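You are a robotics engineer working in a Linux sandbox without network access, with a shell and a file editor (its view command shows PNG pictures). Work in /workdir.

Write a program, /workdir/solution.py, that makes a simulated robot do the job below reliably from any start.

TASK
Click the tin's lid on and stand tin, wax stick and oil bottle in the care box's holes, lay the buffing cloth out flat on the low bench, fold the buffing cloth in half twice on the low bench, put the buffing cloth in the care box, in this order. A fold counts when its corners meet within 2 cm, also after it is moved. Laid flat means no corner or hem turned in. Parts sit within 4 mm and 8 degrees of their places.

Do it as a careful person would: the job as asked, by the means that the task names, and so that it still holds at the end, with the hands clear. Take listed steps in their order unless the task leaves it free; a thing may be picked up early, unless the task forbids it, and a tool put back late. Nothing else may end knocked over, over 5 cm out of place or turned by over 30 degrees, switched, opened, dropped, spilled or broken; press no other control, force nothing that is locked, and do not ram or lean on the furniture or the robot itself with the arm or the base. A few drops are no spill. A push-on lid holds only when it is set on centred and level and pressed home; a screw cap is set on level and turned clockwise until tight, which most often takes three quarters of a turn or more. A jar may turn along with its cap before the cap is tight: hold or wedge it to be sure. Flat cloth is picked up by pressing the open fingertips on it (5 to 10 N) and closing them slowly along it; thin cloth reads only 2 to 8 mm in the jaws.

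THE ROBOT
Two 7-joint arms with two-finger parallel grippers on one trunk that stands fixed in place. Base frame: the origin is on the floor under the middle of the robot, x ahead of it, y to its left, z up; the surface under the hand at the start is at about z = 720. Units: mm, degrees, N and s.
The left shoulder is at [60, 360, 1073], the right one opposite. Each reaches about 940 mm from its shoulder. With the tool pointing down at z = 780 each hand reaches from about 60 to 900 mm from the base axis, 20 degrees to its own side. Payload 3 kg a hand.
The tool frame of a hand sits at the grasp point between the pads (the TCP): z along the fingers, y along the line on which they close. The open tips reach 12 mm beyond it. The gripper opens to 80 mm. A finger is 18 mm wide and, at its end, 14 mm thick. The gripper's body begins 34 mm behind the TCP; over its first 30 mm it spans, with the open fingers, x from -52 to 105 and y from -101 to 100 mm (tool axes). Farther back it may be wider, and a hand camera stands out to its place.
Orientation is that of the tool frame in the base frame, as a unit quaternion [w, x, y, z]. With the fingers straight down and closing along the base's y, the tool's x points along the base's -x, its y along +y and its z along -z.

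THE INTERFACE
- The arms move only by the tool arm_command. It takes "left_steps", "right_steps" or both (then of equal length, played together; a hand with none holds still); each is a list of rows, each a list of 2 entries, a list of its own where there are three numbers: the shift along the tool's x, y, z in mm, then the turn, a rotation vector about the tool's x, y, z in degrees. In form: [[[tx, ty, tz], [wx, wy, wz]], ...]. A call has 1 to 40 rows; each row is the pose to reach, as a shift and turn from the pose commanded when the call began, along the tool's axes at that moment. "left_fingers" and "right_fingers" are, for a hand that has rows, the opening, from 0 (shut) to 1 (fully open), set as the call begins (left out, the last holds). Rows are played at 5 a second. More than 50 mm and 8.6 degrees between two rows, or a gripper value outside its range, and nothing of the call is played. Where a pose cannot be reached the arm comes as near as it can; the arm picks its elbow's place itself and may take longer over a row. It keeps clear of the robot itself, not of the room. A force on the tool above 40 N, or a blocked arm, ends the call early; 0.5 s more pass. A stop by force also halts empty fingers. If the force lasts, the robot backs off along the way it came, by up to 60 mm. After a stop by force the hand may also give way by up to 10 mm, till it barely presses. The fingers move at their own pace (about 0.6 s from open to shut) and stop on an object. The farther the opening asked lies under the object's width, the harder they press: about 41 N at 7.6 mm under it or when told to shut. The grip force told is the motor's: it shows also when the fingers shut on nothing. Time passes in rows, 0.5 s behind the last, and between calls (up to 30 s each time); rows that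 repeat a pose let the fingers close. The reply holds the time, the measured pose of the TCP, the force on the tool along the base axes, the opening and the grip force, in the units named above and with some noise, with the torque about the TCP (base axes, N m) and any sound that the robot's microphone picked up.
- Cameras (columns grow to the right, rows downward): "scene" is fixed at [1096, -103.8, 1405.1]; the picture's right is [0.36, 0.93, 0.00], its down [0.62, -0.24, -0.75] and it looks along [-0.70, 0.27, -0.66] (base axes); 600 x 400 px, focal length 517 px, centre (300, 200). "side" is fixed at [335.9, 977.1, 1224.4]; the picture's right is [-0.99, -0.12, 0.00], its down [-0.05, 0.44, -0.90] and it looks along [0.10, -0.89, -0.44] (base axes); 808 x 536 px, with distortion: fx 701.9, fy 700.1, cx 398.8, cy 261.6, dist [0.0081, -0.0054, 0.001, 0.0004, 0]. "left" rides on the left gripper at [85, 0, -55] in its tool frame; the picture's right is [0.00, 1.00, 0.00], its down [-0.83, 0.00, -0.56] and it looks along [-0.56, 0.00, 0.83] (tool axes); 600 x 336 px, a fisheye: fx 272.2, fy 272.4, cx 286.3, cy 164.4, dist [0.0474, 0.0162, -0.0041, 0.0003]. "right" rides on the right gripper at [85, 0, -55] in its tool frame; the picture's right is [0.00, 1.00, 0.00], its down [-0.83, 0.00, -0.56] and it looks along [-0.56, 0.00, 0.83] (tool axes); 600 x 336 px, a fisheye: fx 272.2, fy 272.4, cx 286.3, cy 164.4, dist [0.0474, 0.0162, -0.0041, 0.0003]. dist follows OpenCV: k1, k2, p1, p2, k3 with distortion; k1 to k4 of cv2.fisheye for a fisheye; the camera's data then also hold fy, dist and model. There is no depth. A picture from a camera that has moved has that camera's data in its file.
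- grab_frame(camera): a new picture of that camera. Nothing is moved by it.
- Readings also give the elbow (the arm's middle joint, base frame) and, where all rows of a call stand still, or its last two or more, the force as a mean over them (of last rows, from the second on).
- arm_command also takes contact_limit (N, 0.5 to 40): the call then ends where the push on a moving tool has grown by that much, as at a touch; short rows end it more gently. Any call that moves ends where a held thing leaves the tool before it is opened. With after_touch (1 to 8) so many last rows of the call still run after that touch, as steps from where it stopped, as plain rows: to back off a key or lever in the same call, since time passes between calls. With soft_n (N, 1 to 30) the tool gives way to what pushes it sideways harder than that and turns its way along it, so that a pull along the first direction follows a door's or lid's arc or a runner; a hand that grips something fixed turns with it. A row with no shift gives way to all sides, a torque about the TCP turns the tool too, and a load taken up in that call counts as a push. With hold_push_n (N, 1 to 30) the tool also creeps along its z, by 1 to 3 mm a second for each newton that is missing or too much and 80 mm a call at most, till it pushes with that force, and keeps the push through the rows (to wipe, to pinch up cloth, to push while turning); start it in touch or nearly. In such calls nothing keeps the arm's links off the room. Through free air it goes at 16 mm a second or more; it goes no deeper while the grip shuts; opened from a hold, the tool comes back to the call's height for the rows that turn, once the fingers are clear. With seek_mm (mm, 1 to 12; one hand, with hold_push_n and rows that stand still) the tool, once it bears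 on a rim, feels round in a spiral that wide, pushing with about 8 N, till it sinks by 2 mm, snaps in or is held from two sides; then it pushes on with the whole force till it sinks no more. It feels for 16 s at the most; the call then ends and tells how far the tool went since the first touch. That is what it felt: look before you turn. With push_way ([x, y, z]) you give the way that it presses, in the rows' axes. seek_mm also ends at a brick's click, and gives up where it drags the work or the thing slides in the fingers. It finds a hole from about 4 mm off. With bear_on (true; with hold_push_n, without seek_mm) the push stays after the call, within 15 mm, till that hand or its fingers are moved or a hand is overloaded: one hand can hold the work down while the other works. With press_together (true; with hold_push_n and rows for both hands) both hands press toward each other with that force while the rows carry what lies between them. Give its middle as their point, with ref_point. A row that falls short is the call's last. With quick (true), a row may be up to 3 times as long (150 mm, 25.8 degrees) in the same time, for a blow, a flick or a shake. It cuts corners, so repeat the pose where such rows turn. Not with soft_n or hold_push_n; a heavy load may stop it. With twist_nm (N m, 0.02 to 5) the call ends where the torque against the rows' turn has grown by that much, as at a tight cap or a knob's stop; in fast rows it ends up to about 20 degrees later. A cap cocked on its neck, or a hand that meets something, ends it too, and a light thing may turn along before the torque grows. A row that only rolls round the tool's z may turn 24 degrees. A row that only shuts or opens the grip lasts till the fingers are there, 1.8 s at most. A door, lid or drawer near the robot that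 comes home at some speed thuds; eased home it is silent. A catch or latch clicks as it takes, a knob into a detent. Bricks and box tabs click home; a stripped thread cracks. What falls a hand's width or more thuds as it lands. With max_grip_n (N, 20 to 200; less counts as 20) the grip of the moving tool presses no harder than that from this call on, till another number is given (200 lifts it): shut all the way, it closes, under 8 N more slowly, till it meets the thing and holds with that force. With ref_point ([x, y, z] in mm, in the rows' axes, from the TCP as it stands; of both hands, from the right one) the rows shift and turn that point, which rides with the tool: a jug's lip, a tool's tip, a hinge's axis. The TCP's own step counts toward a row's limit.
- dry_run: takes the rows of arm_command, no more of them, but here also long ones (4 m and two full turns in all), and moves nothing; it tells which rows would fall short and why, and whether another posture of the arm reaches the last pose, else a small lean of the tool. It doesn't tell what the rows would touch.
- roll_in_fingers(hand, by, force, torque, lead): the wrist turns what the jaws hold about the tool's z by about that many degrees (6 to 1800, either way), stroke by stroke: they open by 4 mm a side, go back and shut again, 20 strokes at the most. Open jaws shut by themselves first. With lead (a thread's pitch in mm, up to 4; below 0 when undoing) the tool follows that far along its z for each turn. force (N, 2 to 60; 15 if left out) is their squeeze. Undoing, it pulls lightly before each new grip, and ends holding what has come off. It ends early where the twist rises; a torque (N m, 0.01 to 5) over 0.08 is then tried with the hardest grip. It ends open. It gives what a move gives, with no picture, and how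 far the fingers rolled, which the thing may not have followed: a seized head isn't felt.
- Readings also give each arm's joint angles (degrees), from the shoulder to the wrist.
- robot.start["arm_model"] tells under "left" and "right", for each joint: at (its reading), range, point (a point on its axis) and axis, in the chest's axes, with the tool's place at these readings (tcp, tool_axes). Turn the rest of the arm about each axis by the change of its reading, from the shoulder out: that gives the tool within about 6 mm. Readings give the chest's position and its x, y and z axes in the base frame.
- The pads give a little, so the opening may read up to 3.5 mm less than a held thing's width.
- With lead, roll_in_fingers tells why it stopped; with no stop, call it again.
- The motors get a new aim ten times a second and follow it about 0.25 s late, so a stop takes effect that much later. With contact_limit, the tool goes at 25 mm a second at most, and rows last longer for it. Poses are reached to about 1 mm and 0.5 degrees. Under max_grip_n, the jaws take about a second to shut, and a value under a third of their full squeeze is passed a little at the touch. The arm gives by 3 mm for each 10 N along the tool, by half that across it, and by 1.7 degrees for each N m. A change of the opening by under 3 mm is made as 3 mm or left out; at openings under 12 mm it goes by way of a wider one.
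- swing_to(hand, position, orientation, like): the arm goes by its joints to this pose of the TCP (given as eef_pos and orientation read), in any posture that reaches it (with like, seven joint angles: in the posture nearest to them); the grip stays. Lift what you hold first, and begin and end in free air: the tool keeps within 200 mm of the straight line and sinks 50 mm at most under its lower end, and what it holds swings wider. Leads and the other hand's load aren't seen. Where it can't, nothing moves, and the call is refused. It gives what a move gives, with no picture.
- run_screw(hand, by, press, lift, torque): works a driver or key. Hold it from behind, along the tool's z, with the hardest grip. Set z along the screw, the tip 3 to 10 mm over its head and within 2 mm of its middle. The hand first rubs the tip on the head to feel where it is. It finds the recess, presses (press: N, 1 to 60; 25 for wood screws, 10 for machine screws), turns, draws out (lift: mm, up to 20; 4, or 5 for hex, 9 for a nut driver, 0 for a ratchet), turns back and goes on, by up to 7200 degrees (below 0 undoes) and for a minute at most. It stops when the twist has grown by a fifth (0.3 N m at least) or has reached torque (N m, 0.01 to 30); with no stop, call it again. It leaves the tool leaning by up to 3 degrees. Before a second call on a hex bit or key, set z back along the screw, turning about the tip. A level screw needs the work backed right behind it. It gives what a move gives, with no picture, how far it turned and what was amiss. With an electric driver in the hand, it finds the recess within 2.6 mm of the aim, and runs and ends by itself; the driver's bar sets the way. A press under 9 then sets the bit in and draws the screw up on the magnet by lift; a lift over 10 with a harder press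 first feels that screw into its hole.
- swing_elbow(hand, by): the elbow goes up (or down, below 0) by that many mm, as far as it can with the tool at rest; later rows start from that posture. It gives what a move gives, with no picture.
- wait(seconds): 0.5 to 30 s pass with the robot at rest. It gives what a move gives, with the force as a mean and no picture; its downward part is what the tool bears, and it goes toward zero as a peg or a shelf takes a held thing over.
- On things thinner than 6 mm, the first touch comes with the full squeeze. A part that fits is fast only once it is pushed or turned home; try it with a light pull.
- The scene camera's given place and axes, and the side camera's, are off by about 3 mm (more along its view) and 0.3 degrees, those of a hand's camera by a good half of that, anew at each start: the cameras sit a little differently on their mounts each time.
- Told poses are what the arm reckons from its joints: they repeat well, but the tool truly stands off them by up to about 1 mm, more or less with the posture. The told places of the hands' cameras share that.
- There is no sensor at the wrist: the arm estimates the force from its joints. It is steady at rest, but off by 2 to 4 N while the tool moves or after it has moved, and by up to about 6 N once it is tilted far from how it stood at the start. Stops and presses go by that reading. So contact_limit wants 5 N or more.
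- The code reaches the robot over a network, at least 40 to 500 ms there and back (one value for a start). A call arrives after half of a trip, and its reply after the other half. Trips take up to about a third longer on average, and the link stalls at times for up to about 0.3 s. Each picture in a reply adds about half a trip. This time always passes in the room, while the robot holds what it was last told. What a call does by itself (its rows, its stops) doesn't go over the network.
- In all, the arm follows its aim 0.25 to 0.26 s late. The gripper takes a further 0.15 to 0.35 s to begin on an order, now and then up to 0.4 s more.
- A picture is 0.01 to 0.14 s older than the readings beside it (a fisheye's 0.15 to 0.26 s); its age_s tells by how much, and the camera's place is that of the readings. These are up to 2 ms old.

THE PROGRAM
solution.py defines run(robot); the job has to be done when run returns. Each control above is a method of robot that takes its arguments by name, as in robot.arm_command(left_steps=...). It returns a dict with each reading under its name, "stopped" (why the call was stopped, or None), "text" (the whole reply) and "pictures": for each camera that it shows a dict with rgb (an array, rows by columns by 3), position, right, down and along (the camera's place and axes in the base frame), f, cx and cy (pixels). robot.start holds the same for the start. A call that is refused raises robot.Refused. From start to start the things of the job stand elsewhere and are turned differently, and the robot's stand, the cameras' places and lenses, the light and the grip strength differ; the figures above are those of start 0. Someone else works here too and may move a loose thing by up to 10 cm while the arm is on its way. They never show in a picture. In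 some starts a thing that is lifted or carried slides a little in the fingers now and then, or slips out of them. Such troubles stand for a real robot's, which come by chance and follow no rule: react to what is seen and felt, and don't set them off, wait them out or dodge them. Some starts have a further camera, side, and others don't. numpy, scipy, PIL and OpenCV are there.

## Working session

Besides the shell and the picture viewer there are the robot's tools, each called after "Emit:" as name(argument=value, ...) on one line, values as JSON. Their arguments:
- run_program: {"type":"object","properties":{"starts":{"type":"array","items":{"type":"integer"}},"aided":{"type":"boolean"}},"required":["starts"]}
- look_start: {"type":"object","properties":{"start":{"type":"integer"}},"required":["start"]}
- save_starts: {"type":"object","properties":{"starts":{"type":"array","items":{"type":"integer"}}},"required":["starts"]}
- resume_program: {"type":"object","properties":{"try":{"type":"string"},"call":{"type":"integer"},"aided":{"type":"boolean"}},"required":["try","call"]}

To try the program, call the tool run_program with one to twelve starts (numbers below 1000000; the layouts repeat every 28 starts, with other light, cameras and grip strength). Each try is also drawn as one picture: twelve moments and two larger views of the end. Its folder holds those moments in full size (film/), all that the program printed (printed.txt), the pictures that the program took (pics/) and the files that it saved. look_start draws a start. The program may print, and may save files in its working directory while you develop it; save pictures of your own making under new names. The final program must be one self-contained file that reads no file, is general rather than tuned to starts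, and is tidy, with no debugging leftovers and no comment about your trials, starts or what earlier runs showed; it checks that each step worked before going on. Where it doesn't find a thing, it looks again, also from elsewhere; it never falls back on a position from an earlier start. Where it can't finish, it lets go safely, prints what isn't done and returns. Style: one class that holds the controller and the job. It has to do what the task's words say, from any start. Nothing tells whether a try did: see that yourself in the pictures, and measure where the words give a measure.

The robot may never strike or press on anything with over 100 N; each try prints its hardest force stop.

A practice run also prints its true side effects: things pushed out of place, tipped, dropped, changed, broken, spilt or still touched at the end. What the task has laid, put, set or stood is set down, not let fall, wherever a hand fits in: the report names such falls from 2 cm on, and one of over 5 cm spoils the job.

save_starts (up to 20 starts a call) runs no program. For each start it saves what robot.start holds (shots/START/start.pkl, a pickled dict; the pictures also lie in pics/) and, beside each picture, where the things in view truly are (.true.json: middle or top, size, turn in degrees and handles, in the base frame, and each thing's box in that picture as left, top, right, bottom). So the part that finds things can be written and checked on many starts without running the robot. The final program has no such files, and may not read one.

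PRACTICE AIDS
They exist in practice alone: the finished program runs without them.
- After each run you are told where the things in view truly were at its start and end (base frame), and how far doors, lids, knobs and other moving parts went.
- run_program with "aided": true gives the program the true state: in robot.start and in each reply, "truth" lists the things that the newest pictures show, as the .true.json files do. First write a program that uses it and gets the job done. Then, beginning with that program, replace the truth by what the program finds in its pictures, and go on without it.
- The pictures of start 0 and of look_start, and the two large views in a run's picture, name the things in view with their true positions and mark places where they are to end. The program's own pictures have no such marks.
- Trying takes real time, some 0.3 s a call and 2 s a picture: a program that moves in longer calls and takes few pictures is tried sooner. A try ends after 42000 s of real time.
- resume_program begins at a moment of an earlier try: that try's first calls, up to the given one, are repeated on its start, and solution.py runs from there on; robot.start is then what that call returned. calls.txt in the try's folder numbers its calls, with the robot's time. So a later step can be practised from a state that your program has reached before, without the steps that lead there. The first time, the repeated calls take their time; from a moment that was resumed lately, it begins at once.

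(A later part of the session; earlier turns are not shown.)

```bash
cd /workdir && cat src/h_cloth.py
```

```text
    # ---------------------------------------------------------------- handling the cloth

    def free_edge(self):
        """The y from which on the cloth lies well clear of the board."""
        return max(self.in_box(x, 270, 0)[1] for x in (-135, 135)) + 22

    def see_cloth(self):
        """The outline of the cloth on the bench, from high above."""
        self.unwind('left')
        pictures = []
        for spots in (((20, 440), (110, 360)), ((0, 50), (230, 200), (150, 650))):
            pictures += [self.overlook(self.bench + (x, y, 0), 470) for x, y in spots]
            try:
                return cloth_outline(pictures, self.bench + (130, 350, 0), 600, 2)
            except RuntimeError:
                self.park('right')
        raise RuntimeError('the cloth was not found')

    def holds_cloth(self, hand):
        return 1 < self.opening(hand) < 25

    @staticmethod
    def reaching(hand, point, side, least=0):
        """A hand at a point with its camera to one side, leaning no more than its reach asks.
        Low down it leans only so that both fingertips stay level."""
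        toward = azimuth(point[:2] - SHOULDER[hand]) + (180 if extension(hand, (point, tool(side))) < 400 else 0)
        level = side + 180 if least else toward + wrap(side - toward, 180)
        toward = level + wrap(toward - level) * np.clip((point[2] - 765) / 60, 0, 1)
        for lean in range(least, 25 if point[2] < 765 else 80, 2):
            pose = point, tool(side, lean, toward)
            if (228 if point[2] < RIM else 255) < extension(hand, pose) < 703:
                break
        return pose

    def line(self, right, span, along=90):
        """Both hands with the cloth between them, the left one so far from the right toward an azimuth."""
        return {'right': self.reaching('right', right, along + 180, 18 if span < 200 else 0),
                'left': self.reaching('left', right + span * heading(along), along)}

    def lifted(self, hands, by):
        return {hand: raised(self.aim[hand], by) for hand in hands}

    def press_on(self, poses, width):
        """Sets the fingertips on the cloth, and presses lightly."""
        self.move({hand: raised(pose, 42) for hand, pose in poses.items()},
                  {hand: raised(pose, 3) for hand, pose in poses.items()}, step=30, fingers=dict.fromkeys(poses, width))
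        self.stay(poses, 6, hold_push_n=8)

    def pinch(self, poses, width):
        """Presses the open fingertips on the cloth and shuts them; gives the hands that then hold nothing."""
        self.press_on(poses, width)
        if self.stay(poses, 2, 0, hold_push_n=8):
            self.stay(poses, 2, 0, hold_push_n=8)
        self.move(self.lifted(poses, 18), step=9, fingers=dict.fromkeys(poses, 0))
        return [hand for hand in poses if not self.holds_cloth(hand)]

    def let_go(self, hands, width, press=False):
        """Opens the fingers and lifts them off. If they press meanwhile, they spread the pleat that they held."""
        if press:
            self.stay(hands, 4, hold_push_n=6)
        try:
            self.stay(hands, 2, width)
        except RuntimeError:
            self.move(self.lifted(hands, 8))
            self.stay(hands, 2, width)
        self.move(self.lifted(hands, 70), step=20)

    def hem_pose(self, hand, hem, along, inset, z, layers=1):
        """A hand's pose on a hem, which is given by the way into the cloth across it, the way along it, and its ends.
        With one end the hand is so far along from that, with two in the middle."""
        inward, onward, ends = hem
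        point = np.mean(ends, 0) + along * onward * (len(ends) == 1) + inset * inward
        point[1] = max(point[1], self.free_edge() - 6)
        return self.reaching(hand, at(point, z), azimuth(-inward), 18 if layers > 1 and hand == 'right' else 0)

    def look_at_hems(self, hems, layers=1):
        """Hovers over the hems, and corrects their ends."""
        self.move({hand: raised(self.hem_pose(hand, hem, 25, INSET + 6, BENCH, layers), 108) for hand, hem in hems.items()},
                  rest=2, fingers=dict.fromkeys(hems, 60))
        self.raise_elbows()
        for hand, (inward, onward, ends) in hems.items():
            picture = self.picture(hand)
            for k, end in enumerate(ends):
                ends[k] = corner(cloth_outline([picture], end, 75, 1), azimuth((2 * k - 1) * onward - inward)).point
                if np.linalg.norm(ends[k] - end) > 45:
                    raise RuntimeError('the cloth is no longer in its place')

    def take_hems(self, hems, layers=1, width=PLEAT, margin=8):
        """Pinches hems, closing along them."""
        hems, grips = dict(hems), {}
        for deeper in (0, 4, 8):
            self.look_at_hems(hems, layers)
            for hand, hem in hems.items():
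                inset = INSET + deeper + (0 if layers == 1 else 8 if hand == 'left' else DEV.inset)
                grips[hand] = self.hem_pose(hand, hem, width / 2 + margin, inset, BENCH + 12 + 2 * layers, layers)
            missed = self.pinch({hand: grips[hand] for hand in hems}, width)
            for hand in hems if layers > 1 else ():  #D
                self.picture(hand)  #D
            hems = {hand: hems[hand] for hand in missed}
            if not hems:
                return
            self.let_go(hems, width)
        raise RuntimeError('the cloth cannot be pinched')

    @staticmethod
    def side_hems(corners):
        across = unit(corners[1] - corners[0] + (corners[2] - corners[3] if len(corners) > 2 else 0))
        onward = np.cross(across, UP)
        return {'right': (across, onward, list(corners[::3])), 'left': (-across, onward, list(corners[1:3]))}

    def take_sides(self, corners, layers=1, width=PLEAT, margin=8):
        """Both hands pinch the cloth's sides: next to the near corners, or in the middle if all four are given.
        Tells how far apart they hold it, and toward which azimuth."""
        self.take_hems(self.side_hems(corners), layers, width, margin)
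        tips = {hand: position + 6 * axes[:, 2] for hand, (position, axes) in self.aim.items()}
        return np.linalg.norm(tips['left'] - tips['right']), azimuth(tips['left'] - tips['right'])

    def lay(self, end, way, hang, span, along=90, travel=None, first=(), shake=False):
        """Lets the hanging cloth down so that it trails flat behind the hands, which go toward an azimuth till the right
        one is at the given end. They keep it taut: nearly level at first, and steeply at last."""
        legs = []
        for t in np.linspace(1, 0, 7):
            point = end + t * (hang + 15) * UP - t * t * (travel or hang + 45) * heading(way)
            inward = heading(way) * np.sign((SHOULDER['right'] - point[:2]) @ heading(way)[:2])
            reach = np.interp(point[2], (760, 850, 950), (835, 885, 912))
            back = next((d for d in range(0, 400, 3)
                         if np.linalg.norm((point + d * inward)[:2] - SHOULDER['right']) < reach), 0)
            legs.append(self.line(point + back * inward, span, along))
        self.raise_elbows(['left'])
        if shake:
            self.move(*first, self.line(at((np.clip(self.farthest(800), 420, 520), end[1]), 1110), span), step=35)
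            self.peek('before shake')  #D
            self.shake()
            self.peek('after shake')  #D
            first = ()
        self.move(*first, legs[0], step=35, rest=2)
        if not all(self.holds_cloth(hand) for hand in SHOULDER):
            raise RuntimeError('the cloth has slipped out')
        self.peek('hanging')  #D
        self.raise_elbows()
        self.move(*legs[1:], step=25)

    def shake(self):
        """Shakes the hanging cloth, so that what is turned in falls out."""
        self.play({hand: [(position + (45 * k, 0, 0), axes) for k in (-2, 0, -2, 0, -2, -1, 0, 0, 0, 0)]
                   for hand, (position, axes) in self.aim.items()}, quick=True)

    def peek(self, note):  #D
        reply = self.robot.grab_frame(camera='scene'); DEV.n += 1; DEV.truth = reply.get('truth')  #D
        t = true('cloth'); log('    peek', DEV.n, note, t and np.array(t['own_corners']).astype(int).tolist())  #D

    def farthest(self, reach):
        """The right hand's greatest x along the free edge."""
        return SHOULDER['right'][0] + np.sqrt(max(reach ** 2 - (self.free_edge() + INSET - SHOULDER['right'][1]) ** 2, 0))

    def withdraw_right(self):
        position, axes = self.aim['right']
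        apart = self.reaching('right', at(position - (0, 40, 0), max(position[2], 900)), azimuth(axes[:, 0]))
        away = at((430, min(self.bench[1] - 20, position[1])), 1020)
        left, turned = self.aim['left']
        aside = max(300 - np.linalg.norm((left - position)[:2]), 0) * unit(at(left - position, 0))
        self.move({'right': self.reaching('right', at(position, max(position[2], 890)), azimuth(axes[:, 0])),
                   'left': (at(left + aside, max(left[2], 890)), turned)}, {'right': apart}, {'right': (away, tool(260))})
        self.unwind('right')

    def drop_cloth(self):
        """Lays down what the hands hold of the cloth, trailing from one of them. Tells where to take it up again."""
        self.stay(SHOULDER, 2)
        hand = next((hand for hand in ('right', 'left') if self.holds_cloth(hand)), None)
        if hand is None or max(position[2] for position, _ in self.aim.values()) < RIM + 20:
            self.let_go(list(SHOULDER), 60)
            position = self.aim[hand or 'right'][0]
        else:
            other = 'left' if hand == 'right' else 'right'
            position = self.aim[hand][0]
            self.move({hand: self.reaching(hand, at(position, max(position[2], 980)), azimuth(self.aim[hand][1][:, 0])),
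                       other: self.aim[other]}, fingers={other: 80})
            self.raise_elbows()
            if hand == 'right':
                self.move({'left': (at(SHOULDER['left'] + (400, 330), 1150), tool(120))})
            else:
                self.withdraw_right()
            y = self.free_edge() + (40 if hand == 'right' else 170)
            position = at((self.near_end(400)[0], y), BENCH + 40)
            far = self.farthest(880) - 30
            self.move(*({hand: self.reaching(hand, at((x, y), z), 270 if hand == 'right' else 90)}
                        for x, z in ((far - 60, 1170), (far, 1080), (position[0] + 60, 920), position[::2])), step=35)
            self.let_go([hand], 60)
        self.withdraw_right()
        return position + 140 * heading(35) if hand else None

    # ---------------------------------------------------------------- laying the cloth flat

    def hang_up(self, outline, handle):
        """The left hand takes the cloth by its edge, as near to a point as it can, and holds it up."""
        poses = []
        if outline[:, 1].min() < self.bench[1] + 200:
            self.park('right')
        for end in sorted(outline[::6], key=lambda point: np.linalg.norm((point - handle)[:2])):
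            near = outline[np.linalg.norm(outline - end, axis=1) < 25]
            inward = np.cross(at(np.linalg.svd(near[:, :2] - near[:, :2].mean(0))[2][0], 0), UP)
            if cv2.pointPolygonTest(outline[:, :2].astype(np.float32), (end + 10 * inward)[:2].tolist(), False) < 0:
                inward = -inward
            point = at(end + 18 * inward, terrain(self.box, end + 18 * inward) + 15)
            x, y, _ = point - self.bench
            if x > -160 and y < 690 and 330 < np.linalg.norm(point[:2] - SHOULDER['left']) < 770:
                poses.append((point, tool(120 + wrap(azimuth(inward) - 120, 180))))
        pose = next(filter(None, (self.choose('left', None, poses[k:k + 4], 50, poses[k][0][2] - 15)
                                  for k in range(0, len(poses), 4))), None)
        if pose is None:
            raise RuntimeError('the left hand cannot get at the cloth')
        log('    handle', handle[:2].round(), 'taken', pose[0][:2].round())  #D
        self.move({'left': (at(pose[0], 900), pose[1])})
        if self.pinch({'left': pose}, PLEAT):
            raise RuntimeError('the cloth was missed')
        top = at((480, min(self.bench[1] + 470, 360)), 1400)
        self.move({'left': raised(self.aim['left'], 150)},
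                  {'left': (top, tool(90)), 'right': self.facing(at(top, 1080), 80, 370)}, rest=2, fingers={'right': 80})
        self.raise_elbows(['left'])

    @staticmethod
    def facing(point, way, distance):
        """The pose from which the right camera looks level at a point."""
        axes = tool(way + 180, 56, way)
        return point - axes @ (distance * CAMERA_ALONG + CAMERA_AT), axes

    def catch_lowest_corner(self):
        """The right hand takes the lowest tip of the hanging cloth, which is a corner; tells how low it hung."""
        top, picture = self.aim['left'][0], self.picture('right')
        sight = lowest_sight(picture)
        tip = picture['position'] + sight * np.linalg.norm((top - picture['position'])[:2]) / np.linalg.norm(sight[:2])
        lift = np.clip(985 - tip[2], -120, 60)
        self.move({'left': raised(self.aim['left'], lift), 'right': self.facing(tip + lift * UP, 95, 270)}, rest=2)
        tip = tip + lift * UP
        for _ in range(3):
            pictures = [self.look('right', self.facing(tip, way, 270)) for way in (95, 45, 70)]
            origins, sights = np.array([p['position'] for p in pictures]), np.array([lowest_sight(p) for p in pictures])
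            tip, miss = meeting(origins, sights)
            tip[2] = (origins + sights * np.einsum('ij,ij->i', tip - origins, sights)[:, None])[:, 2].min()
            log('    tip', tip.round(), 'miss %.1f' % miss)  #D
            if np.linalg.norm((tip - top)[:2]) > 160 or tip[2] < 900:
                break
            grip, axes = tip + 13 * UP + 3 * heading(80), tool(260, 90, 80)
            self.move({'right': (grip - 110 * heading(80), axes)}, {'right': (grip, axes)}, step=30)
            self.stay(['right'], 3, 0)
            if self.holds_cloth('right'):
                return np.linalg.norm(self.aim['left'][0] - grip)
            self.move({'right': (grip - 130 * heading(80), axes)}, fingers={'right': 80})
        raise RuntimeError('the lowest corner of the cloth was not caught')

    def near_end(self, hang):
        """Where the right hand ends when it lays cloth toward the robot: as far out as its reach allows."""
        x = np.clip(self.farthest(912) - hang - 45, self.bench[0] - 135, 480)
        return np.array([x, self.free_edge() + INSET, BENCH + 17])

    def take_next_corner(self, length):
        """Lays the cloth down between both hands, so that a second corner points outward, and takes that."""
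        span = length - 15
        along = 90 - np.degrees(np.arccos(min(375 / span, 1)))
        self.lay(self.near_end(330) + 25 * UP, 180, 300, span, along, travel=370)
        self.let_go(['left'], 80)
        held = at(self.aim['right'][0], BENCH + 2)
        middle = held + 200 * heading(along) + 200 * heading(along - 90)
        outline = cloth_outline([self.look('left', self.viewpoint(middle, 420, 90, 20))], middle, 300, 2)
        apex = corner(outline, along - 110)
        log('    apex', apex.point.round(), 'from held %.0f' % np.linalg.norm(held - apex.point), 'length %.0f' % length)  #D
        if not (170 if apex.clean else 230) < np.linalg.norm(held - apex.point) < 390:
            raise RuntimeError('no neighbouring corner came out')
        hem = unit(held - apex.point)
        self.take_hems({'left': (hem, np.cross(hem, UP), [apex.point])})

    def lay_outward(self):
        """Stretches the held hem and lets the cloth down away from the robot, so that its free corners lie near.
        The far part is left folded back widely, because a wide flap falls open again and a narrow one does not."""
        x = np.clip(self.farthest(835) - 275, self.bench[0] - 165, 420)
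        start = np.array([x, self.free_edge() + INSET, BENCH + 362])
        self.move(self.lifted(SHOULDER, 90), self.line(at((450, start[1]), start[2]), 285), step=35, rest=1)
        self.move({'left': (self.aim['left'][0] + (0, 55, 0), self.aim['left'][1])}, step=5, contact_limit=5)
        span = self.aim['left'][0][1] - self.aim['right'][0][1] - 10
        log('    span %.0f' % span)  #D
        self.lay(start + (275, 0, -325), 0, 315, span, travel=290, shake=DEV.shake)
        self.let_go(list(SHOULDER), 60)

    def lay_inward(self):
        """Lets the cloth down toward the robot, so that it lies flat but for the held hem."""
        hang, span = CLOTH - PLEAT - 8, CLOTH - 2 * INSET + 2
        self.lay(self.near_end(hang), 180, hang, span, first=[self.lifted(SHOULDER, 90)], shake=DEV.shake)
        self.let_go(list(SHOULDER), PLEAT, press=True)

    def smooth(self, corners):
        """Presses on the near corners and draws them out, which pulls the ridges out of the cloth."""
        hems = self.side_hems(corners[:2])
        self.look_at_hems(hems)
        poses = {hand: self.hem_pose(hand, hem, 14, 13, BENCH + 14) for hand, hem in hems.items()}
        point = poses['left'][0]
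        if np.linalg.norm(point[:2] - SHOULDER['left']) < 490:
            poses['left'] = point + UP, tool(90, 14, azimuth(point[:2] - SHOULDER['left']))
        self.press_on(poses, 0)
        room = min(self.aim[hand][0][0] for hand in SHOULDER) - self.bench[0] + 180
        pull = np.clip(CLOTH + 8 - sides(corners)[1::2].min(), 0, max(room, 10))
        out = (CLOTH - np.linalg.norm(hems['left'][2][0] - hems['right'][2][0])) / 2 + 4
        log('    smooth pull %.0f out %.0f' % (pull, out))  #D
        self.move({hand: (self.aim[hand][0] - pull * onward - out * inward, self.aim[hand][1])
                   for hand, (inward, onward, _) in hems.items()}, step=6, rest=1, hold_push_n=6)
        self.move(self.lifted(SHOULDER, 70), step=20)

    def flatten(self, handle=None):
        """Lays the cloth flat, and gives its corners."""
        done = []
        for _ in range(30):
            outline = self.see_cloth()
            corners, stray = quad(outline)
            log('  sheet area %.2f' % (area(outline) / CLOTH ** 2), sides(corners).round(), 'stray %.0f' % stray, done[-1:], dev_cloth())  #D
            if sides(corners).min() > 338 and stray < 9:
                return corners
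            DEV.enough()  #D
            right, left = corner(outline, 225), corner(outline, 135)
            near = left.point - right.point
            try:
                if 'in' in done and len(done) < 5 and sides(corners).min() > 290 and stray < 25:
                    self.smooth(corners)
                    done.append('smooth')
                elif done in (['out'], ['out', 'miss']) and right.clean and left.clean and 334 < np.linalg.norm(near) < 360:
                    self.take_sides([right.point, left.point])
                    self.lay_inward()
                    done = ['out', 'in']
                else:
                    if 'in' in done:
                        handle = corners[2] + 140 * unit(corners[1] - corners[2])
                    elif 'out' in done:
                        handle = left.point - 140 * unit(near) if left.clean else right.point + 140 * unit(near)
                    self.hang_up(outline, outline.mean(0) if handle is None else handle)
                    self.take_next_corner(self.catch_lowest_corner())
                    self.lay_outward()
                    done = ['out']
                self.withdraw_right()
            except RuntimeError as error:
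                log('ERROR', error)  #D
                handle = self.drop_cloth()
                done = done + ['miss'] if handle is None else []
        raise RuntimeError('the cloth does not come to lie flat')

    # ---------------------------------------------------------------- folding the cloth and putting it in

    def lay_doubled(self, end, way, span, along, first, width):
        """Lays down cloth that hangs by its middle, and tips the crease over as the fingers open."""
        self.lay(end, way, (CLOTH - width) / 2, span, along, first=first)
        self.move({hand: (position + 0.7 * width * heading(way), axes) for hand, (position, axes) in self.aim.items()},
                  step=7, fingers=dict.fromkeys(SHOULDER, 30))
        self.let_go(list(SHOULDER), 30)
        self.withdraw_right()

    def fold_once(self, corners):
        """Lifts the flat cloth by its middle line, and lays it down doubled, lengthwise away from the robot."""
        span, along = CLOTH - 2 * INSET + 2, self.take_sides(corners)[1]
        middle = (self.aim['left'][0] + self.aim['right'][0]) / 2
        first = [self.line(at(middle - span / 2 * heading(a), z), span, a)
                 for a, z in ((along, 830), (along, 935), (60, 935), (30, 935))]
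        end = np.array([360, self.free_edge() + 22, BENCH + 21])
        self.lay_doubled(end, 270, span, 0, first, PLEAT)

    def fold_again(self, corners):
        """Lifts the halved cloth by its middle, and lays it down with the new crease toward the robot."""
        span, along = self.take_sides(corners, 2, DEV.w2)
        first = [self.line(at(self.aim['right'][0], z), span, along) for z in (830, 935)]
        self.lay_doubled(np.array([490, self.free_edge() + INSET + 5, BENCH + 25]), 180, span, 90, first, DEV.w2)

    def put_in_box(self, corners):
        """Takes the folded cloth next to its crease, and lets it down flat into the box."""
        span = self.take_sides(corners[:2], 4, DEV.w3, DEV.margin)[0]
        hang, along = CLOTH / 2 - DEV.w3 - DEV.margin, azimuth(self.box.axes[:, 1])
        end = self.in_box(-57, -41 - span / 2, FLOOR + 24)
        first = [self.line(at(self.aim['right'][0] + (x, 0, 0), z), span) for x, z in ((50, 830), (80, 1005))]
        first.append(self.line(at(end + 150 * self.box.axes[:, 0], 1005), span, along))
        self.lay(end, along + 90, hang, span, along, travel=150, first=first)
        self.let_go(list(SHOULDER), DEV.w3, press=True)
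        self.withdraw_right()
```

```bash
cd /workdir && cat src/c_geom.py src/c_geom2.py src/e_sheet.py src/i_job.py src/z_dev.py dev/c4.py dev/build.sh dev/state.py
```

```text
def unit(v):
    return np.asarray(v, float) / np.linalg.norm(v)


def turn(axis, degrees):
    return Rotation.from_rotvec(unit(axis) * degrees, degrees=True).as_matrix()


def heading(degrees):
    return np.array([np.cos(np.radians(degrees)), np.sin(np.radians(degrees)), 0.0])


def azimuth(v):
    return np.degrees(np.arctan2(v[1], v[0]))


def wrap(degrees, period=360):
    return (degrees + period / 2) % period - period / 2


def angle_between(a, b):
    return np.degrees(Rotation.from_matrix(a.T @ b).magnitude())


def at(xy, z):
    return np.array([xy[0], xy[1], z], float)


def tool(camera_side, lean=0.0, toward=None):
    """Fingers down with the camera toward an azimuth; the tips then lean toward another (default: the same)."""
    down = np.column_stack([heading(camera_side), heading(camera_side - 90), -UP])
    return turn(heading((camera_side if toward is None else toward) - 90), lean) @ down


def project(picture, points):
    """Pixels (column, row) of points in a hand camera's fisheye picture."""
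    axes = np.array([picture['right'], picture['down'], picture['along']], np.float32)
    c = (points - picture['position']).astype(np.float32) @ axes.T
    r = np.hypot(c[..., 0], c[..., 1]) + 1e-6
    t = np.arctan2(r, c[..., 2])
    k1, k2, k3, k4 = (float(k) for k in picture['dist'])
    t2 = t * t
    s = t * (1 + t2 * (k1 + t2 * (k2 + t2 * (k3 + t2 * k4)))) / r
    return np.stack([picture['cx'] + picture['f'] * c[..., 0] * s, picture['cy'] + picture['fy'] * c[..., 1] * s], -1)


def sample(image, pixels):
    return cv2.remap(image, pixels.astype(np.float32), None, cv2.INTER_LINEAR)


def grid(low, high, z, step):
    """Points of a level plane; rows run along x and columns along y."""
    x, y = np.meshgrid(np.arange(low[0], high[0], step), np.arange(low[1], high[1], step), indexing='ij')
    return np.stack([x, y, np.full(x.shape, float(z))], -1)


def twist(hand, position, axes):
    """Splits a tool's turn into its lean (a rotation vector) and its camera's azimuth, unwound as the wrist needs."""
    normal = np.cross(-UP, axes[:, 2])
    lean = normal / max(np.linalg.norm(normal), 1e-9) * np.degrees(np.arccos(np.clip(-axes[2, 2], -1, 1)))
    side = azimuth(Rotation.from_rotvec(-lean, degrees=True).apply(axes[:, 0]))
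    middle = wrist_middle(hand, position)
    return lean, middle + wrap(side - middle)


def wrist_middle(hand, position):
    """The camera's azimuth with the last joint in the middle of its range."""
    return azimuth(position[:2] - SHOULDER[hand]) + (135 if hand == 'left' else 225)


def extension(hand, pose):
    """How far the wrist stands from the shoulder; the arm works well from about 230 to 710 mm."""
    back = pose[0] - 207 * pose[1][:, 2] - at(SHOULDER[hand], 1073)
    along = back @ pose[1][:, 2]
    return np.hypot(along, np.linalg.norm(back - along * pose[1][:, 2]) - 88)


def at_ease(hand, pose):
    return 230 < extension(hand, pose) < 712 and abs(twist(hand, *pose)[1] - wrist_middle(hand, pose[0])) < 150


def rows_needed(hand, start, end, step, pace):
    (lean0, side0), (lean1, side1) = twist(hand, *start), twist(hand, *end)
    degrees = np.linalg.norm(lean1 - lean0) + abs(side1 - side0)
    return max(1, int(np.ceil(max(np.linalg.norm(end[0] - start[0]) / step, degrees / pace))))


def between(hand, start, end, count):
    (lean0, side0), (lean1, side1) = twist(hand, *start), twist(hand, *end)
    return [(start[0] + t * (end[0] - start[0]),
             Rotation.from_rotvec(lean0 + t * (lean1 - lean0), degrees=True).as_matrix()
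             @ tool(side0 + t * (side1 - side0))) for t in np.arange(1, count + 1) / count]


def raised(pose, by):
    return pose[0] + by * UP, pose[1]


def hand_gap(pose, opening, points):
    """The least distance between some points and the hand, which is taken as a few boxes."""
    half = opening / 2
    boxes = np.array([[(-23, 0, -100), (23, 101, -34)], [(-52, 0, -84), (-22, 17, -44)],
                      [(72, 0, -85), (112, 22, -47)], [(-55, 0, -280), (55, 55, -100)],
                      [(-9, half, -12), (9, half + 14, 12)], [(-11, half, -34), (11, half + 27, -12)]])
    local = (points - pose[0]) @ pose[1]
    local[:, 1] = abs(local[:, 1])
    beyond = np.maximum(np.maximum(boxes[:, :1] - local, local - boxes[:, 1:]), 0)
    return np.linalg.norm(beyond, axis=2).min()


def largest_patch(mask):
    """The pixels (column, row) round the largest patch of a mask."""
    mask = cv2.morphologyEx(mask.astype(np.uint8), cv2.MORPH_OPEN, np.ones((3, 3), np.uint8))
    contours = cv2.findContours(mask, cv2.RETR_EXTERNAL, cv2.CHAIN_APPROX_NONE)[0]
    contour = max(contours, key=cv2.contourArea, default=None)
    if contour is None or cv2.contourArea(contour) < 300:
        raise RuntimeError('the cloth is not to be seen')
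    return contour[:, 0]


def cloth_outline(pictures, middle, reach, step, z=BENCH + 2):
    """The outline of the cloth on a level plane, within some reach of a point."""
    plane = grid(middle[:2] - reach, middle[:2] + reach, z, step)
    votes = sum(sample(evidence(picture, 'cloth'), project(picture, plane)) for picture in pictures)
    columns, rows = largest_patch(votes > 0).T
    return plane[rows, columns]


def area(outline):
    return cv2.contourArea(outline[:, :2].astype(np.float32))


def corner(outline, toward):
    """The point of an outline that sticks out most toward an azimuth, and whether it is a clean right angle."""
    around = np.roll(outline, -np.argmax(outline @ heading(toward)), 0)
    tip, hems, offsets = around[0], [], []
    for side in (around, around[::-1]):
        distance = np.linalg.norm(side - tip, axis=1)
        points = side[np.argmax(distance > 10):np.argmax(distance > 55)]
        if len(points) < 5:
            return SimpleNamespace(point=tip, clean=False)
        hem = unit(points[-3:].mean(0) - points[:3].mean(0))
        hems.append(hem)
        offsets.append(abs(np.cross(points - tip, hem)[:, 2]).max())
    log('    corner', tip[:2].round(), 'angle %.0f' % np.degrees(np.arccos(hems[0] @ hems[1])), np.round(offsets, 1))  #D
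    return SimpleNamespace(point=tip, clean=abs(hems[0] @ hems[1]) < 0.3 and max(offsets) < 7)


def quad(outline):
    """The four corners of a sheet (near right, near left, far left, far right), and how far its hems stray."""
    yaw = wrap(cv2.minAreaRect(outline[:, :2].astype(np.float32))[2], 90)
    corners = np.array([outline[np.argmax(outline @ heading(yaw + side))] for side in (225, 135, 45, 315)])
    polygon = corners[:, :2].astype(np.float32)
    return corners, max(abs(cv2.pointPolygonTest(polygon, (float(x), float(y)), True)) for x, y, _ in outline[::3])


def sides(corners):
    """Lengths of the near, left, far and right sides."""
    return np.linalg.norm(np.roll(corners, -1, 0) - corners, axis=1)


def lowest_sight(picture):
    """The line of sight to the lowest tip of the hanging cloth."""
    pixels = largest_patch(evidence(picture, 'cloth') > 0)
    matrix = np.array([[picture['f'], 0, picture['cx']], [0, picture['fy'], picture['cy']], [0, 0, 1]])
    flat = cv2.fisheye.undistortPoints(pixels[None].astype(float), matrix, np.array(picture['dist'], float))[0]
    sights = flat @ np.array([picture['right'], picture['down']]) + picture['along']
    return unit(sights[np.argmin(sights[:, 2] / np.hypot(sights[:, 0], sights[:, 1]))])


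def meeting(origins, sights):
    """The point nearest to some lines, and how far it is off them."""
    across = np.eye(3) - np.einsum('ij,ik->ijk', sights, sights)
    point = np.linalg.solve(across.sum(0), np.einsum('ijk,ik->j', across, origins))
    return point, np.linalg.norm(np.einsum('ijk,ik->ij', across, point - origins), axis=1).max()

    # ---------------------------------------------------------------- the job

    def take_stock(self):
        """Looks where the box stands, and if that is news, where the things are."""
        if self.find_box():
            names = ['tin'] if self.lid_on else ['lid', 'open tin']
            self.survey([name for name in names + ['stick', 'bottle'] if not (self.load and self.load.name == name)
                         and not (name in self.things and self.in_hole(name, self.things[name]))])

    def recover(self):
        """After a step with the small things has failed: sets down what is still held, and frees the hands."""
        self.stay(SHOULDER, 3)
        if self.load and self.opening(self.load.hand) < 8:
            self.load = None
        for hand in SHOULDER:
            holds = self.load and self.load.hand == hand
            self.move({hand: raised(self.aim[hand], max(900 - self.aim[hand][0][2], 0))},
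                      fingers=None if holds else {hand: 80})
        if self.load and (self.load.hand == 'right' or self.load.name == 'lid'):
            self.put_aside()
        self.take_stock()
        if self.load:
            self.put_aside()

    def persist(self, step, *arguments, tries=4):
        for _ in range(tries - 1):
            try:
                return step(*arguments)
            except RuntimeError as error:
                log('ERROR', error)  #D
                self.recover()
        return step(*arguments)


import pickle, time, traceback
DEV = SimpleNamespace(n=0, truth=None, t=time.time())
TRUE = {'open tin': 'polish tin', 'tin': 'polish tin', 'lid': 'polish lid', 'stick': 'wax stick', 'bottle': 'oil bottle', 'cloth': 'buffing cloth', 'box': 'care box'}
def log(*a):
    with open('log.txt', 'a') as f: print(*a, file=f)
def true(name):
    for t in DEV.truth or []:
        if t['name'] == TRUE[name] and 'centre' in t: return t
def dev_call(job, paths, first, options):
    DEV.n += 1; r = job.reading; DEV.truth = r.get('truth')
    known = ('eef_pos', 'orientation', 'force', 'torque', 'opening', 'angles', 'elbow', 'chest', 'clock', 'text', 'pictures', 'truth', 'stopped', 'joints allow', 'stops so far')
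    extra = {k: v for k, v in r.items() if not any(w in k for w in known)}
    for h, p in paths.items():
        pm, rm = job.pose(h); g = p[first:first + 40][-1]
        log(f'  #{DEV.n} {h[0]} t={r["clock"]} rt={time.time()-DEV.t:.0f} n={len(p)} {",".join(k[:6] for k in options)} at {pm.round()} err {(pm-g[0]).round(1)} {angle_between(rm, g[1]):.1f} F {np.round(r[h+"_contact_force"])} op {r[h+"_opening"]} J {np.round(r[h+"_joint angles"]).astype(int).tolist()} {r["stopped"] or ""} {extra or ""}')
def dev_dry(job, hand, poses, reply):
    DEV.n += 1
    bad = [v for k, v in reply.items() if 'fall short' in k]
    if bad: log(f'  #{DEV.n} dry {hand} {poses[-1][0].round()} side {twist(hand, *poses[-1])[1]:.0f} FAIL', str(bad)[:140])
def dev_picture(job, hand, picture, reply):
    DEV.n += 1; DEV.truth = reply.get('truth')
    import inspect
    note = [f.function for f in inspect.stack()[2:5] if f.function not in ('look', '<listcomp>')][0]
    log(f'  #{DEV.n} picture {hand} {note}', ' '.join(f"{k[0]}{np.array(true(k)['centre']).astype(int).tolist()}/{true(k)['tilt']}" for k in ('tin', 'lid', 'stick', 'bottle') if true(k)) if not getattr(DEV, 'cloth', 0) else '')
    if getattr(DEV, 'cloth', 0) and true('cloth'): t = true('cloth'); log('     cloth', np.array(t['own_corners']).astype(int).tolist(), 'top', t['top_z'], 'open', t['lies_open'])
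    pickle.dump({'pic': picture, 'truth': DEV.truth, 'white': job.white[hand], 'load': job.load and dict(vars(job.load)), 'last': {k: v for k, v in job.reading.items() if k not in ('pictures', 'text', 'arm_model')}}, open(f'p{DEV.n:03d}_{note}.pkl', 'wb'))
def dev_thing(job, name, pose, note):
    t = true(name)
    if pose is None: return log('   ', note, name, 'None')
    log('   ', note, name, pose.middle.round(1), 'tilt %.0f az %.0f match %.2f' % (tilt(pose), azimuth(pose.axes[:, 2 if tilt(pose) > 1 else 0]), pose.match), t and f"err {(pose.middle - t['centre']).round(1)} true tilt {t['tilt']}")
def dev_cloth():
    t = true('cloth')
    if not t: return ''
    K = np.array(t['own_corners'], float)
    return 'TRUE open %.2f top %.0f sides %s diag %s z %s' % (t['lies_open'], t['top_z'], sides(K).round().astype(int).tolist(), np.linalg.norm(K[:2] - K[2:], axis=1).round().astype(int).tolist(), (K[:, 2] - 720).astype(int).tolist())

def closeups(job, middle, name):
    outline = cloth_outline([job.overlook(at(middle, BENCH), 300)], middle, 240, 1)
    corners, stray = quad(outline)
    log('  ==', name, sides(corners).round(), 'stray %.0f' % stray, 'area %.3f' % (area(outline) / CLOTH ** 2), dev_cloth())
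    return corners

def run(robot):
    import os, re
    m = re.search(r'start(\d+)', os.getcwd()); v = int(m.group(1)) if m else int(os.environ.get('V', 0))
    k = STARTS.index(v) if v in STARTS else v
    DEV.shake = k % 2; DEV.w2 = (40, 56)[k // 2 % 2]; DEV.inset = (0, -5, 8)[k % 3]
    DEV.w3, DEV.margin = ((40, 8), (44, -4), (30, 8))[k // 4 % 3]
    log('variant', {k: x for k, x in vars(DEV).items() if k not in ('truth', 't', 'n')})
    def enough():
        if job.reading['clock'] > LIMIT: raise TimeoutError('time')
    DEV.enough = enough
    job = CareBoxJob(robot)
    try:
        job.take_stock()
        if not os.environ.get('NORIGID'):
            job.persist(job.close_tin)
            for name in HOLES: job.persist(job.stow, name)
    except Exception as e:
        log('FATAL', traceback.format_exc()[-500:])
        job.load = None; job.recover()
    DEV.cloth = 1; handle = None
    for attempt in range(2):
      try:
        corners = job.flatten(handle)
        log('  == flat')
        job.fold_once(corners)
        corners = closeups(job, quad(job.see_cloth())[0].mean(0), 'halved')
        job.fold_again(corners)
        corners = closeups(job, quad(job.see_cloth())[0].mean(0), 'quartered')
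        job.put_in_box(corners)
        job.overlook(job.in_box(20, -40, FLOOR), 250, 180); log('  == boxed', dev_cloth())
        return
      except TimeoutError:
        return log('FATAL time')
      except Exception as e:
        log('FATAL', traceback.format_exc()[-400:])
        handle = job.drop_cloth()
        if job.reading['clock'] > LIMIT: return
STARTS = [140, 142, 143, 145, 146, 148, 149, 151, 152, 157, 160, 162]
LIMIT = 520
#!/bin/bash
# usage: build.sh main.py   (dev build)
cd /workdir; cat src/[a-y]_*.py src/z_dev.py "$@" > solution.py; python -m py_compile solution.py
"""Writes dev/known.py: what the program knew in earlier tries, for resumed experiments."""
import re,sys,glob,pickle,numpy as np
K={}
for d in sorted(glob.glob('/workdir/runs/*_start*')):
    if int(d.split('/')[-1][:3])<11: continue
    try: L=open(d+'/log.txt').read()
    except OSError: continue
    b=re.findall(r'^box \[(.*?)\] (\S+) camera \[(.*?)\]',L,re.M)
    if not b: continue
    white={}
    for f in sorted(glob.glob(d+'/p*.pkl')):
        x=pickle.load(open(f,'rb')); h='left' if np.linalg.norm(np.array(x['pic']['position'])-x['last']['left_eef_pos'])<115 else 'right'
        white[h]=np.round(x['white'],4).tolist()
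        if len(white)==2: break
    K[int(d.split('start')[1])]=dict(box=[float(v) for v in b[-1][0].split()],yaw=float(b[-1][1]),cam=np.sum([[float(v) for v in e[2].split()] for e in b],0).round(2).tolist(),white=white)
open('/workdir/dev/known.py','w').write('\nKNOWN = '+repr(K)+'''
def resumed(robot):
    import os, re
    s = int(re.search(r'start(\\d+)', os.getcwd()).group(1)); k = KNOWN[s]
    job = CareBoxJob.__new__(CareBoxJob)
    job.robot, job.reading = robot, robot.start
    if 'left_eef_pos' not in robot.start: job.reading = robot.wait(seconds=0.5)
    job.aim = {h: job.pose(h) for h in SHOULDER}
    job.white = {h: np.array(k['white'].get(h, k['white']['left']), np.float32) for h in SHOULDER}
    job.camera_error = {'left': np.array(k['cam']), 'right': np.zeros(2)}
    job.box = SimpleNamespace(middle=np.array(k['box']), axes=turn(UP, k['yaw'])); job.bench = at(job.box.middle, BENCH)
    job.things = {n: SimpleNamespace(middle=job.seat(n), axes=job.box.axes) for n in HOLES}
    job.load, job.sounds, job.lid_on = None, '', True
    DEV.cloth = 1
    return job, s
''')
print(list(K))
```

```bash
cd /workdir && cat src/g_rigid.py
```

```text
    # ---------------------------------------------------------------- finding the box and the things

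    def in_box(self, x, y, z):
        return self.box.middle + self.box.axes @ (x, y, z)

    def seat(self, name):
        return self.in_box(*HOLES[name][:2], FLOOR + height(name) / 2)

    def in_hole(self, name, pose):
        return name in HOLES and tilt(pose) < 1 and np.linalg.norm(pose.middle - self.seat(name)) < 5

    def find_box(self):
        """Finds the box, and how far the left camera sits off its told place; tells whether the box has been moved."""
        self.park('right')
        old = self.box
        stowed = [name for name, pose in self.things.items() if self.in_hole(name, pose)]
        targets = [(540, 60), (540, -120), (560, 240), (660, 60), (440, 0)]
        for target in [None, old.middle + (30, 80, 0), *targets] if old else targets:
            box = old if target is None else spot_box(self.overlook(at(target, INSERT), 440, 180))
            if not box:
                continue
            over = box.middle + box.axes @ (5, 116, INSERT + 150 + (60 if self.load else 0))
            box, error, contrast = fit_box([self.look('left', (over, tool(side))) for side in (235, 145, 55)], box)
            log('box', box.middle.round(1), round(azimuth(box.axes[:, 0]), 1), 'camera', error.round(1), 'contrast %.2f' % contrast)  #D
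            if contrast > 0.5:
                self.box = box
                self.bench = at(box.middle, BENCH) if old is None else self.bench
                self.camera_error['left'] += error
                self.things.update({name: SimpleNamespace(middle=self.seat(name), axes=box.axes) for name in stowed})
                return old is None or np.linalg.norm(box.middle - old.middle) > 5
        raise RuntimeError('the care box was not found')

    def box_in_place(self, picture):
        box, _, contrast = fit_box([picture], self.box)
        shift = box.middle + 116 * box.axes[:, 1] - self.in_box(0, 116, 0)
        log('    box check', shift.round(1), 'contrast %.2f' % contrast)  #D
        return contrast > 0.3 and np.linalg.norm(shift) < 5

    def survey(self, names, around=None):
        """Looks for things from three sides: all over the board and the bench, or close round a point."""
        self.rise('left', 880)
        self.unwind('left')
        if around is None:
            views = [(self.in_box(-20, 200, BOARD), 320, 90, 30), (self.in_box(0, 200, BOARD), 320, 180, 30),
                     (self.in_box(50, 150, BOARD), 430, 180, 0)]
        else:
            views = [(around, 260, 80, 15), (around, 260, 190, 15), (around, 280, 135, -10),
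                     (around, 300, 180, 35), (around, 300, 120, 35)]
        poses = [pose for pose in (self.viewpoint(*view) for view in views) if at_ease('left', pose)][:3]
        pictures = [self.look('left', pose) for pose in poses if self.can_follow('left', [pose])][::-1]
        for name in names:
            self.things.pop(name, None)
        for name in sorted(names, key=list(PROFILES).index):
            pose = search(name, pictures, self.box, self.things) if len(pictures) > 1 else None
            dev_thing(self, name, pose, 'survey')  #D
            if pose and pose.match > (0.5 if name == 'lid' else 0.08):
                self.things[name] = pose

    def find(self, name):
        """Makes sure that a thing's place is known; unless it stands upright, it is looked at from close by."""
        for around in (None, self.in_box(-60, 330, BOARD), self.in_box(200, 200, BOARD), self.in_box(0, 0, BOARD)):
            if name not in self.things:
                self.survey([name], around)
        if name in self.things and tilt(self.things[name]) > 1:
            self.survey([name], self.things[name].middle)
        if name not in self.things:
            raise RuntimeError(f'the {name} was not found')
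        return self.things[name]

    def confirm(self, name, picture):
        """Refits a thing in a close picture, and tells how far it moved; forgets it if it is no longer there."""
        old = self.things.pop(name)
        middle, spread = old.middle, np.array([4, 4, 0, 0, 0, 8])
        if tilt(old) < 1:
            middle = at(middle, terrain(self.box, outside(name, old)).max() + height(name) / 2)
        above = RIM - 4 if self.in_hole(name, old) else 0
        pose = climb(matcher(name, [picture], 4, self.things, above=above), middle, old.axes, spread)
        pose = climb(matcher(name, [picture], 1.5, self.things, above=above), pose.middle, pose.axes, spread / 4, 8, 30)
        dev_thing(self, name, pose, 'confirm')  #D
        if pose.match < (0.6 if name == 'lid' else 0.15):
            raise RuntimeError(f'the {name} is no longer in its place')
        self.things[name] = pose
        return np.linalg.norm(pose.middle - old.middle)

    def obstacles(self, name, pose, ground):
        """Points of what stands round a pose, but for the named thing and the ground that it rests on."""
        points = grid(pose[0] - 250, pose[0] + 250, 0, 3).reshape(-1, 3)
        points[:, 2] = terrain(self.box, points)
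        level = points[:, 2] <= ground + 1
        points[level & (np.linalg.norm(points[:, :2] - pose[0][:2], axis=1) < 75), 2] -= 10
        keep = ~level | (np.arange(len(points)) % 7 == 0)
        return np.vstack([points[keep]] + [outside(other, p) for other, p in self.things.items() if other != name])

    def choose(self, hand, name, poses, width, ground, before=(), enough=8):
        """Of some poses, the first that is clear enough of all else and in reach; failing that, the clearest."""
        gaps = [min(hand_gap(pose, width, self.obstacles(name, pose, ground)), enough) for pose in poses]
        order = [k for k in np.argsort(np.negative(gaps), kind='stable') if gaps[k] > 0.5 and at_ease(hand, poses[k])]
        for k in order[:10]:
            if self.can_follow(hand, [*before, raised(poses[k], 100), poses[k]]):
                log('   chose', k, 'gap %.1f' % gaps[k], 'side %.0f' % twist(hand, *poses[k])[1])  #D
                return poses[k]
        return None

    # ---------------------------------------------------------------- picking and placing

    def grip_poses(self, name, lean=0):
        """Ways to take a thing: from above if it stands, else across it with the hand leaning toward its top."""
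        thing = self.things[name]
        axis = thing.axes[:, 2]
        if tilt(thing) < 1:
            point = thing.middle + (GRIP_HEIGHT[name] - height(name) / 2) * UP
            sides = np.arange(45, 300, 15.0) if name != 'stick' else azimuth(thing.axes[:, 0]) + np.arange(0, 360, 90)
            return [(point, tool(side)) for side in sorted(sides, key=lambda side: abs(wrap(side - 165)))]
        point = thing.middle + axis * (height(name) / 2 - (12 if squat(name) else 18))
        point[2] = max(point[2], outside(name, thing)[:, 2].min() + 14.5 + 9 * np.sin(np.radians(lean)))
        return [(point, tool(azimuth(axis) + flip, lean, azimuth(-axis))) for flip in (0, 180)]

    def ground_under(self, name):
        return terrain(self.box, outside(name, self.things[name])).min()

    def pick(self, hand, name, grip):
        """Takes a thing by the given pose, which follows the thing if a last look shows it a little elsewhere."""
        width = 2 * radius(name)
        self.rise(hand, 865)
        hover = raised(grip, max(outside(name, self.things[name])[:, 2].max() + 45 - grip[0][2], 60))
        self.move({hand: (at(grip[0], max(hover[0][2], 865)), grip[1])}, {hand: hover}, rest=2, fingers={hand: 80})
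        old = self.things[name]
        if self.confirm(name, self.picture(hand)) > 12:
            raise RuntimeError(f'the {name} has been moved')
        thing = self.things[name]
        spin = thing.axes @ old.axes.T if name == 'stick' or tilt(thing) > 1 else np.eye(3)
        grip = thing.middle + spin @ (grip[0] - old.middle), spin @ grip[1]
        self.settle(hand, raised(grip, 32), fingers={hand: min(width + 18, 80)})
        if self.move({hand: grip}, step=8, contact_limit=8):
            self.things.pop(name)
            raise RuntimeError(f'the fingers met something on the way to the {name}')
        self.stay([hand], 3, 0)
        del self.things[name]
        if abs(self.opening(hand) - width + 1) > 5:
            raise RuntimeError(f'the {name} is not in the fingers')
        position, axes = self.pose(hand)
        middle = (thing.middle - position) @ axes * (1, 0, 1)
        self.load = SimpleNamespace(name=name, hand=hand, middle=middle, axes=axes.T @ thing.axes)

    def holding_at(self, middle, axes):
        """The hand's pose, turned as given, that puts the middle of its load at a point."""
        return middle - axes @ self.load.middle, axes

    def carry(self, pose, over=0):
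        """Carries the load to a pose, clear of what stands on the way."""
        hand, name = self.load.hand, self.load.name
        start = self.aim[hand]
        way = np.linspace(start[0], pose[0], 20)
        tops = [outside(other, thing)[:, 2].max() for other, thing in self.things.items()
                if np.linalg.norm(way[:, :2] - thing.middle[:2], axis=1).min() < 85]
        z = max(max([RIM, *tops]) + 14 + GRIP_HEIGHT[name], 820, start[0][2] + over)
        self.move({hand: (at(start[0], z), start[1])}, {hand: (at(pose[0], max(z, pose[0][2])), pose[1])},
                  {hand: pose}, step=30, rest=2)

    def release(self, spare=20):
        hand, self.load = self.load.hand, None
        self.stay([hand], 2, min(self.opening(hand) + spare, 80))
        position, axes = self.aim[hand]
        self.move({hand: (position - 35 * axes[:, 2], axes)}, step=12)

    def set_down(self, pose):
        """Sets the load down at a pose, by touch, and lets go."""
        hand, name = self.load.hand, self.load.name
        self.carry(raised(pose, 15))
        self.move({hand: raised(pose, -12)}, step=4, contact_limit=6)
        position, axes = self.pose(hand)
        self.things[name] = SimpleNamespace(middle=position + axes @ self.load.middle, axes=axes @ self.load.axes)
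        self.release()

    def free_spots(self, name):
        """Places on the bench in front of the board that the left hand reaches with ease."""
        spots = [self.in_box(x, y, BENCH) for x in (215, 245, 275) for y in (150, 200, 100, 50, 0, -50)]
        spots = [spot for spot in spots if np.linalg.norm(spot[:2] - SHOULDER['left']) < 775
                 and all(np.linalg.norm(spot[:2] - p.middle[:2]) > 90 for o, p in self.things.items() if o != name)]
        return sorted(spots, key=lambda spot: np.linalg.norm(spot[:2] - SHOULDER['left']) > 730)

    def resting_poses(self, name, grip, lean, sides):
        """Poses of a hand with this grip that rest the thing on a free spot, leaning as given toward each side."""
        thing = self.things[name]
        axis = thing.axes[:, 2]
        spin = azimuth(axis) if tilt(thing) > 1 else azimuth(grip[1][:, 0])
        tip = turn(heading(spin + 90), lean - tilt(thing))
        lowest = ((outside(name, thing) - grip[0]) @ tip.T)[:, 2].min()
        poses = []
        for spot in self.free_spots(name):
            for side in sides:
                change = turn(UP, side - spin) @ tip
                poses.append((at(spot + change @ (grip[0] - thing.middle), BENCH - lowest), change @ grip[1]))
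        return poses

    def stand_up(self, name):
        """Moves a thing to a free spot: upright if a hand can manage that, else lying so that it can next time."""
        slope, width, ground = tilt(self.things[name]), 2 * radius(name) + 18, self.ground_under(name)
        rock = 22 if squat(name) else 0
        if slope < 50:
            ways = [(hand, min(slope, lean), 0, range(55, 415, 45)) for hand in SHOULDER for lean in (30, 15, 0)]
        else:
            ways = [('left', 24, rock, (55, 40, 70)), ('left', 0, 90, (55,)), ('right', 0, 90, (55, 145, 190))]
        self.unwind('left')
        for hand, lean, end_lean, sides in ways:
            if hand == 'right':
                self.park('left')
            for option in self.grip_poses(name, lean)[:1 if end_lean < 90 < 2 * slope else 6]:
                grip = self.choose(hand, name, [option], width, ground, enough=3)
                rest = grip and self.choose(hand, name, self.resting_poses(name, grip, end_lean, sides), width, BENCH,
                                            [raised(grip, 100)])
                if rest:
                    self.pick(hand, name, grip)
                    self.set_down(rest)
                    if hand == 'right':
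                        self.park(hand)
                    return self.survey([name], self.things[name].middle)
        self.things.pop(name)
        raise RuntimeError(f'no hand can get at the {name}')

    def standing(self, name, firmly=False):
        """Has a thing stand upright in the left hand's reach, and if asked wholly on one level, as it must to be pressed on."""
        for _ in range(4):
            thing = self.find(name)
            ring = thing.middle + (radius(name) - 2) * np.array([heading(a) for a in range(0, 360, 20)])
            handy = at_ease('left', (at(thing.middle, 880), tool(180)))
            if tilt(thing) < 1 and handy and not (firmly and np.ptp(terrain(self.box, ring)) > 0):
                return
            self.stand_up(name)
        raise RuntimeError(f'the {name} does not stand')

    def take(self, name):
        self.unwind('left')
        grip = self.choose('left', name, self.grip_poses(name), 2 * radius(name) + 18, self.ground_under(name))
        if grip is None:
            self.things.pop(name)
            raise RuntimeError(f'the left hand cannot get at the {name}')
        self.pick('left', name, grip)

    def put_aside(self):
        """Sets the load down on a free spot, turned as it is."""
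        hand, name = self.load.hand, self.load.name
        axes = self.aim[hand][1]
        lowest = outside(name, SimpleNamespace(middle=0, axes=axes @ self.load.axes))[:, 2].min()
        poses = [self.holding_at(at(spot, BENCH - lowest), axes) for spot in self.free_spots(name)]
        pose = self.choose(hand, name, poses, 2 * radius(name) + 18, BENCH)
        if pose is None:
            raise RuntimeError(f'there is no free spot for the {name}')
        self.set_down(pose)

    # ---------------------------------------------------------------- lid, tin, wax stick and bottle

    def over_tin(self, axes):
        """The hand's pose, turned as given, with the lid in it home on the tin."""
        rise = height('tin') - height('open tin') / 2 - height('lid') / 2
        return self.holding_at(self.things['open tin'].middle + rise * UP, axes)

    def press_lid(self, home):
        """Sets the lid on, feels for the rim if it sits high, and presses; tells whether it clicked."""
        self.settle('left', raised(home, 16))
        self.sounds = ''
        self.move({'left': raised(home, -6)}, step=3, contact_limit=6)
        log('   lid touch', (self.pose('left')[0] - home[0]).round(1))  #D
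        touch = self.pose('left')[0][2]
        if touch > home[0][2] + 4:
            self.stay(['left'], 3, hold_push_n=10, seek_mm=4)
            log('   lid seek', (self.pose('left')[0] - home[0]).round(1))  #D
        if 'snap' not in self.sounds and self.pose('left')[0][2] < max(home[0][2] + 6.5, touch - 4):
            self.stay(['left'], 8, hold_push_n=30)
            if 'snap' not in self.sounds:
                self.move({'left': raised(self.aim['left'], -16)}, step=1, contact_limit=40)
        log('   lid pressed', (self.pose('left')[0] - home[0]).round(1), self.sounds)  #D
        return 'snap' in self.sounds

    def close_tin(self):
        """Clicks the lid on, and is left holding the shut tin by it."""
        self.standing('open tin', firmly=True)
        self.standing('lid')
        self.take('lid')
        side = azimuth(self.aim['left'][1][:, 0])
        sides = sorted(np.arange(45, 300, 15.0), key=lambda s: abs(wrap(s - side)))
        home = self.choose('left', 'open tin', [self.over_tin(tool(s)) for s in sides], 70, BOARD)
        if home is None:
            raise RuntimeError('the lid cannot be brought over the tin')
        for shift in (0, 2.5, -2.5):
            self.carry(raised(home, 70))
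            if self.confirm('open tin', self.picture('left')) > 12:
                raise RuntimeError('the tin has been moved')
            home = self.over_tin(home[1])
            if self.press_lid((home[0] + shift * home[1][:, 0], home[1])):
                position, axes = self.pose('left')
                self.load.name, self.lid_on = 'tin', True
                self.load.middle = (self.things.pop('open tin').middle + 2 * UP - position) @ axes * (1, 0, 1)
                self.load.middle[2] = GRIP_HEIGHT['tin'] - height('tin') / 2
                return self.move({'left': raised(self.aim['left'], 30)})
        raise RuntimeError('the lid did not click')

    def over_hole(self, name):
        """The hand's pose with its load in the hole."""
        axes = self.aim['left'][1]
        if name == 'stick':
            spins = wrap(azimuth(self.box.axes[:, 0]) - azimuth((axes @ self.load.axes)[:, 0]) + np.arange(0, 360, 90))
        else:
            spins = np.arange(-180, 180, 6.0)
        poses = [self.holding_at(self.seat(name), turn(UP, spin) @ axes) for spin in sorted(spins, key=abs)]
        home = self.choose('left', name, poses, self.opening('left') + 7, FLOOR, enough=3)
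        if home is None:
            raise RuntimeError(f'the {name} cannot be brought over its hole')
        return home

    def stow(self, name):
        """Stands a thing in its hole."""
        if not self.load:
            if self.in_hole(name, self.find(name)):
                return
            self.standing(name)
            self.take(name)
        home, depth = self.over_hole(name), INSERT - FLOOR
        self.carry(raised(home, depth + 30))
        if not self.box_in_place(self.picture('left')):
            self.rise('left', 950)
            self.take_stock()
            home = self.over_hole(name)
            self.carry(raised(home, depth + 30))
        self.settle('left', raised(home, depth + 6))
        self.move({'left': raised(home, -6)}, step=3, contact_limit=6)
        log('   insert', name, (self.pose('left')[0] - home[0]).round(1))  #D
        if self.pose('left')[0][2] > home[0][2] + 5:
            self.stay(['left'], 3, hold_push_n=8, seek_mm=4)
            log('   seek', name, (self.pose('left')[0] - home[0]).round(1))  #D
        if self.pose('left')[0][2] > home[0][2] + 10:
            raise RuntimeError(f'the {name} did not go into its hole')
        self.things[name] = SimpleNamespace(middle=self.seat(name), axes=self.box.axes)
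        self.release(7)
        self.move({'left': raised(home, 70)}, rest=2, fingers={'left': 80})
        self.confirm(name, self.picture('left'))
        if not self.in_hole(name, self.things[name]):
            del self.things[name]
            raise RuntimeError(f'the {name} does not stand in its hole')
```

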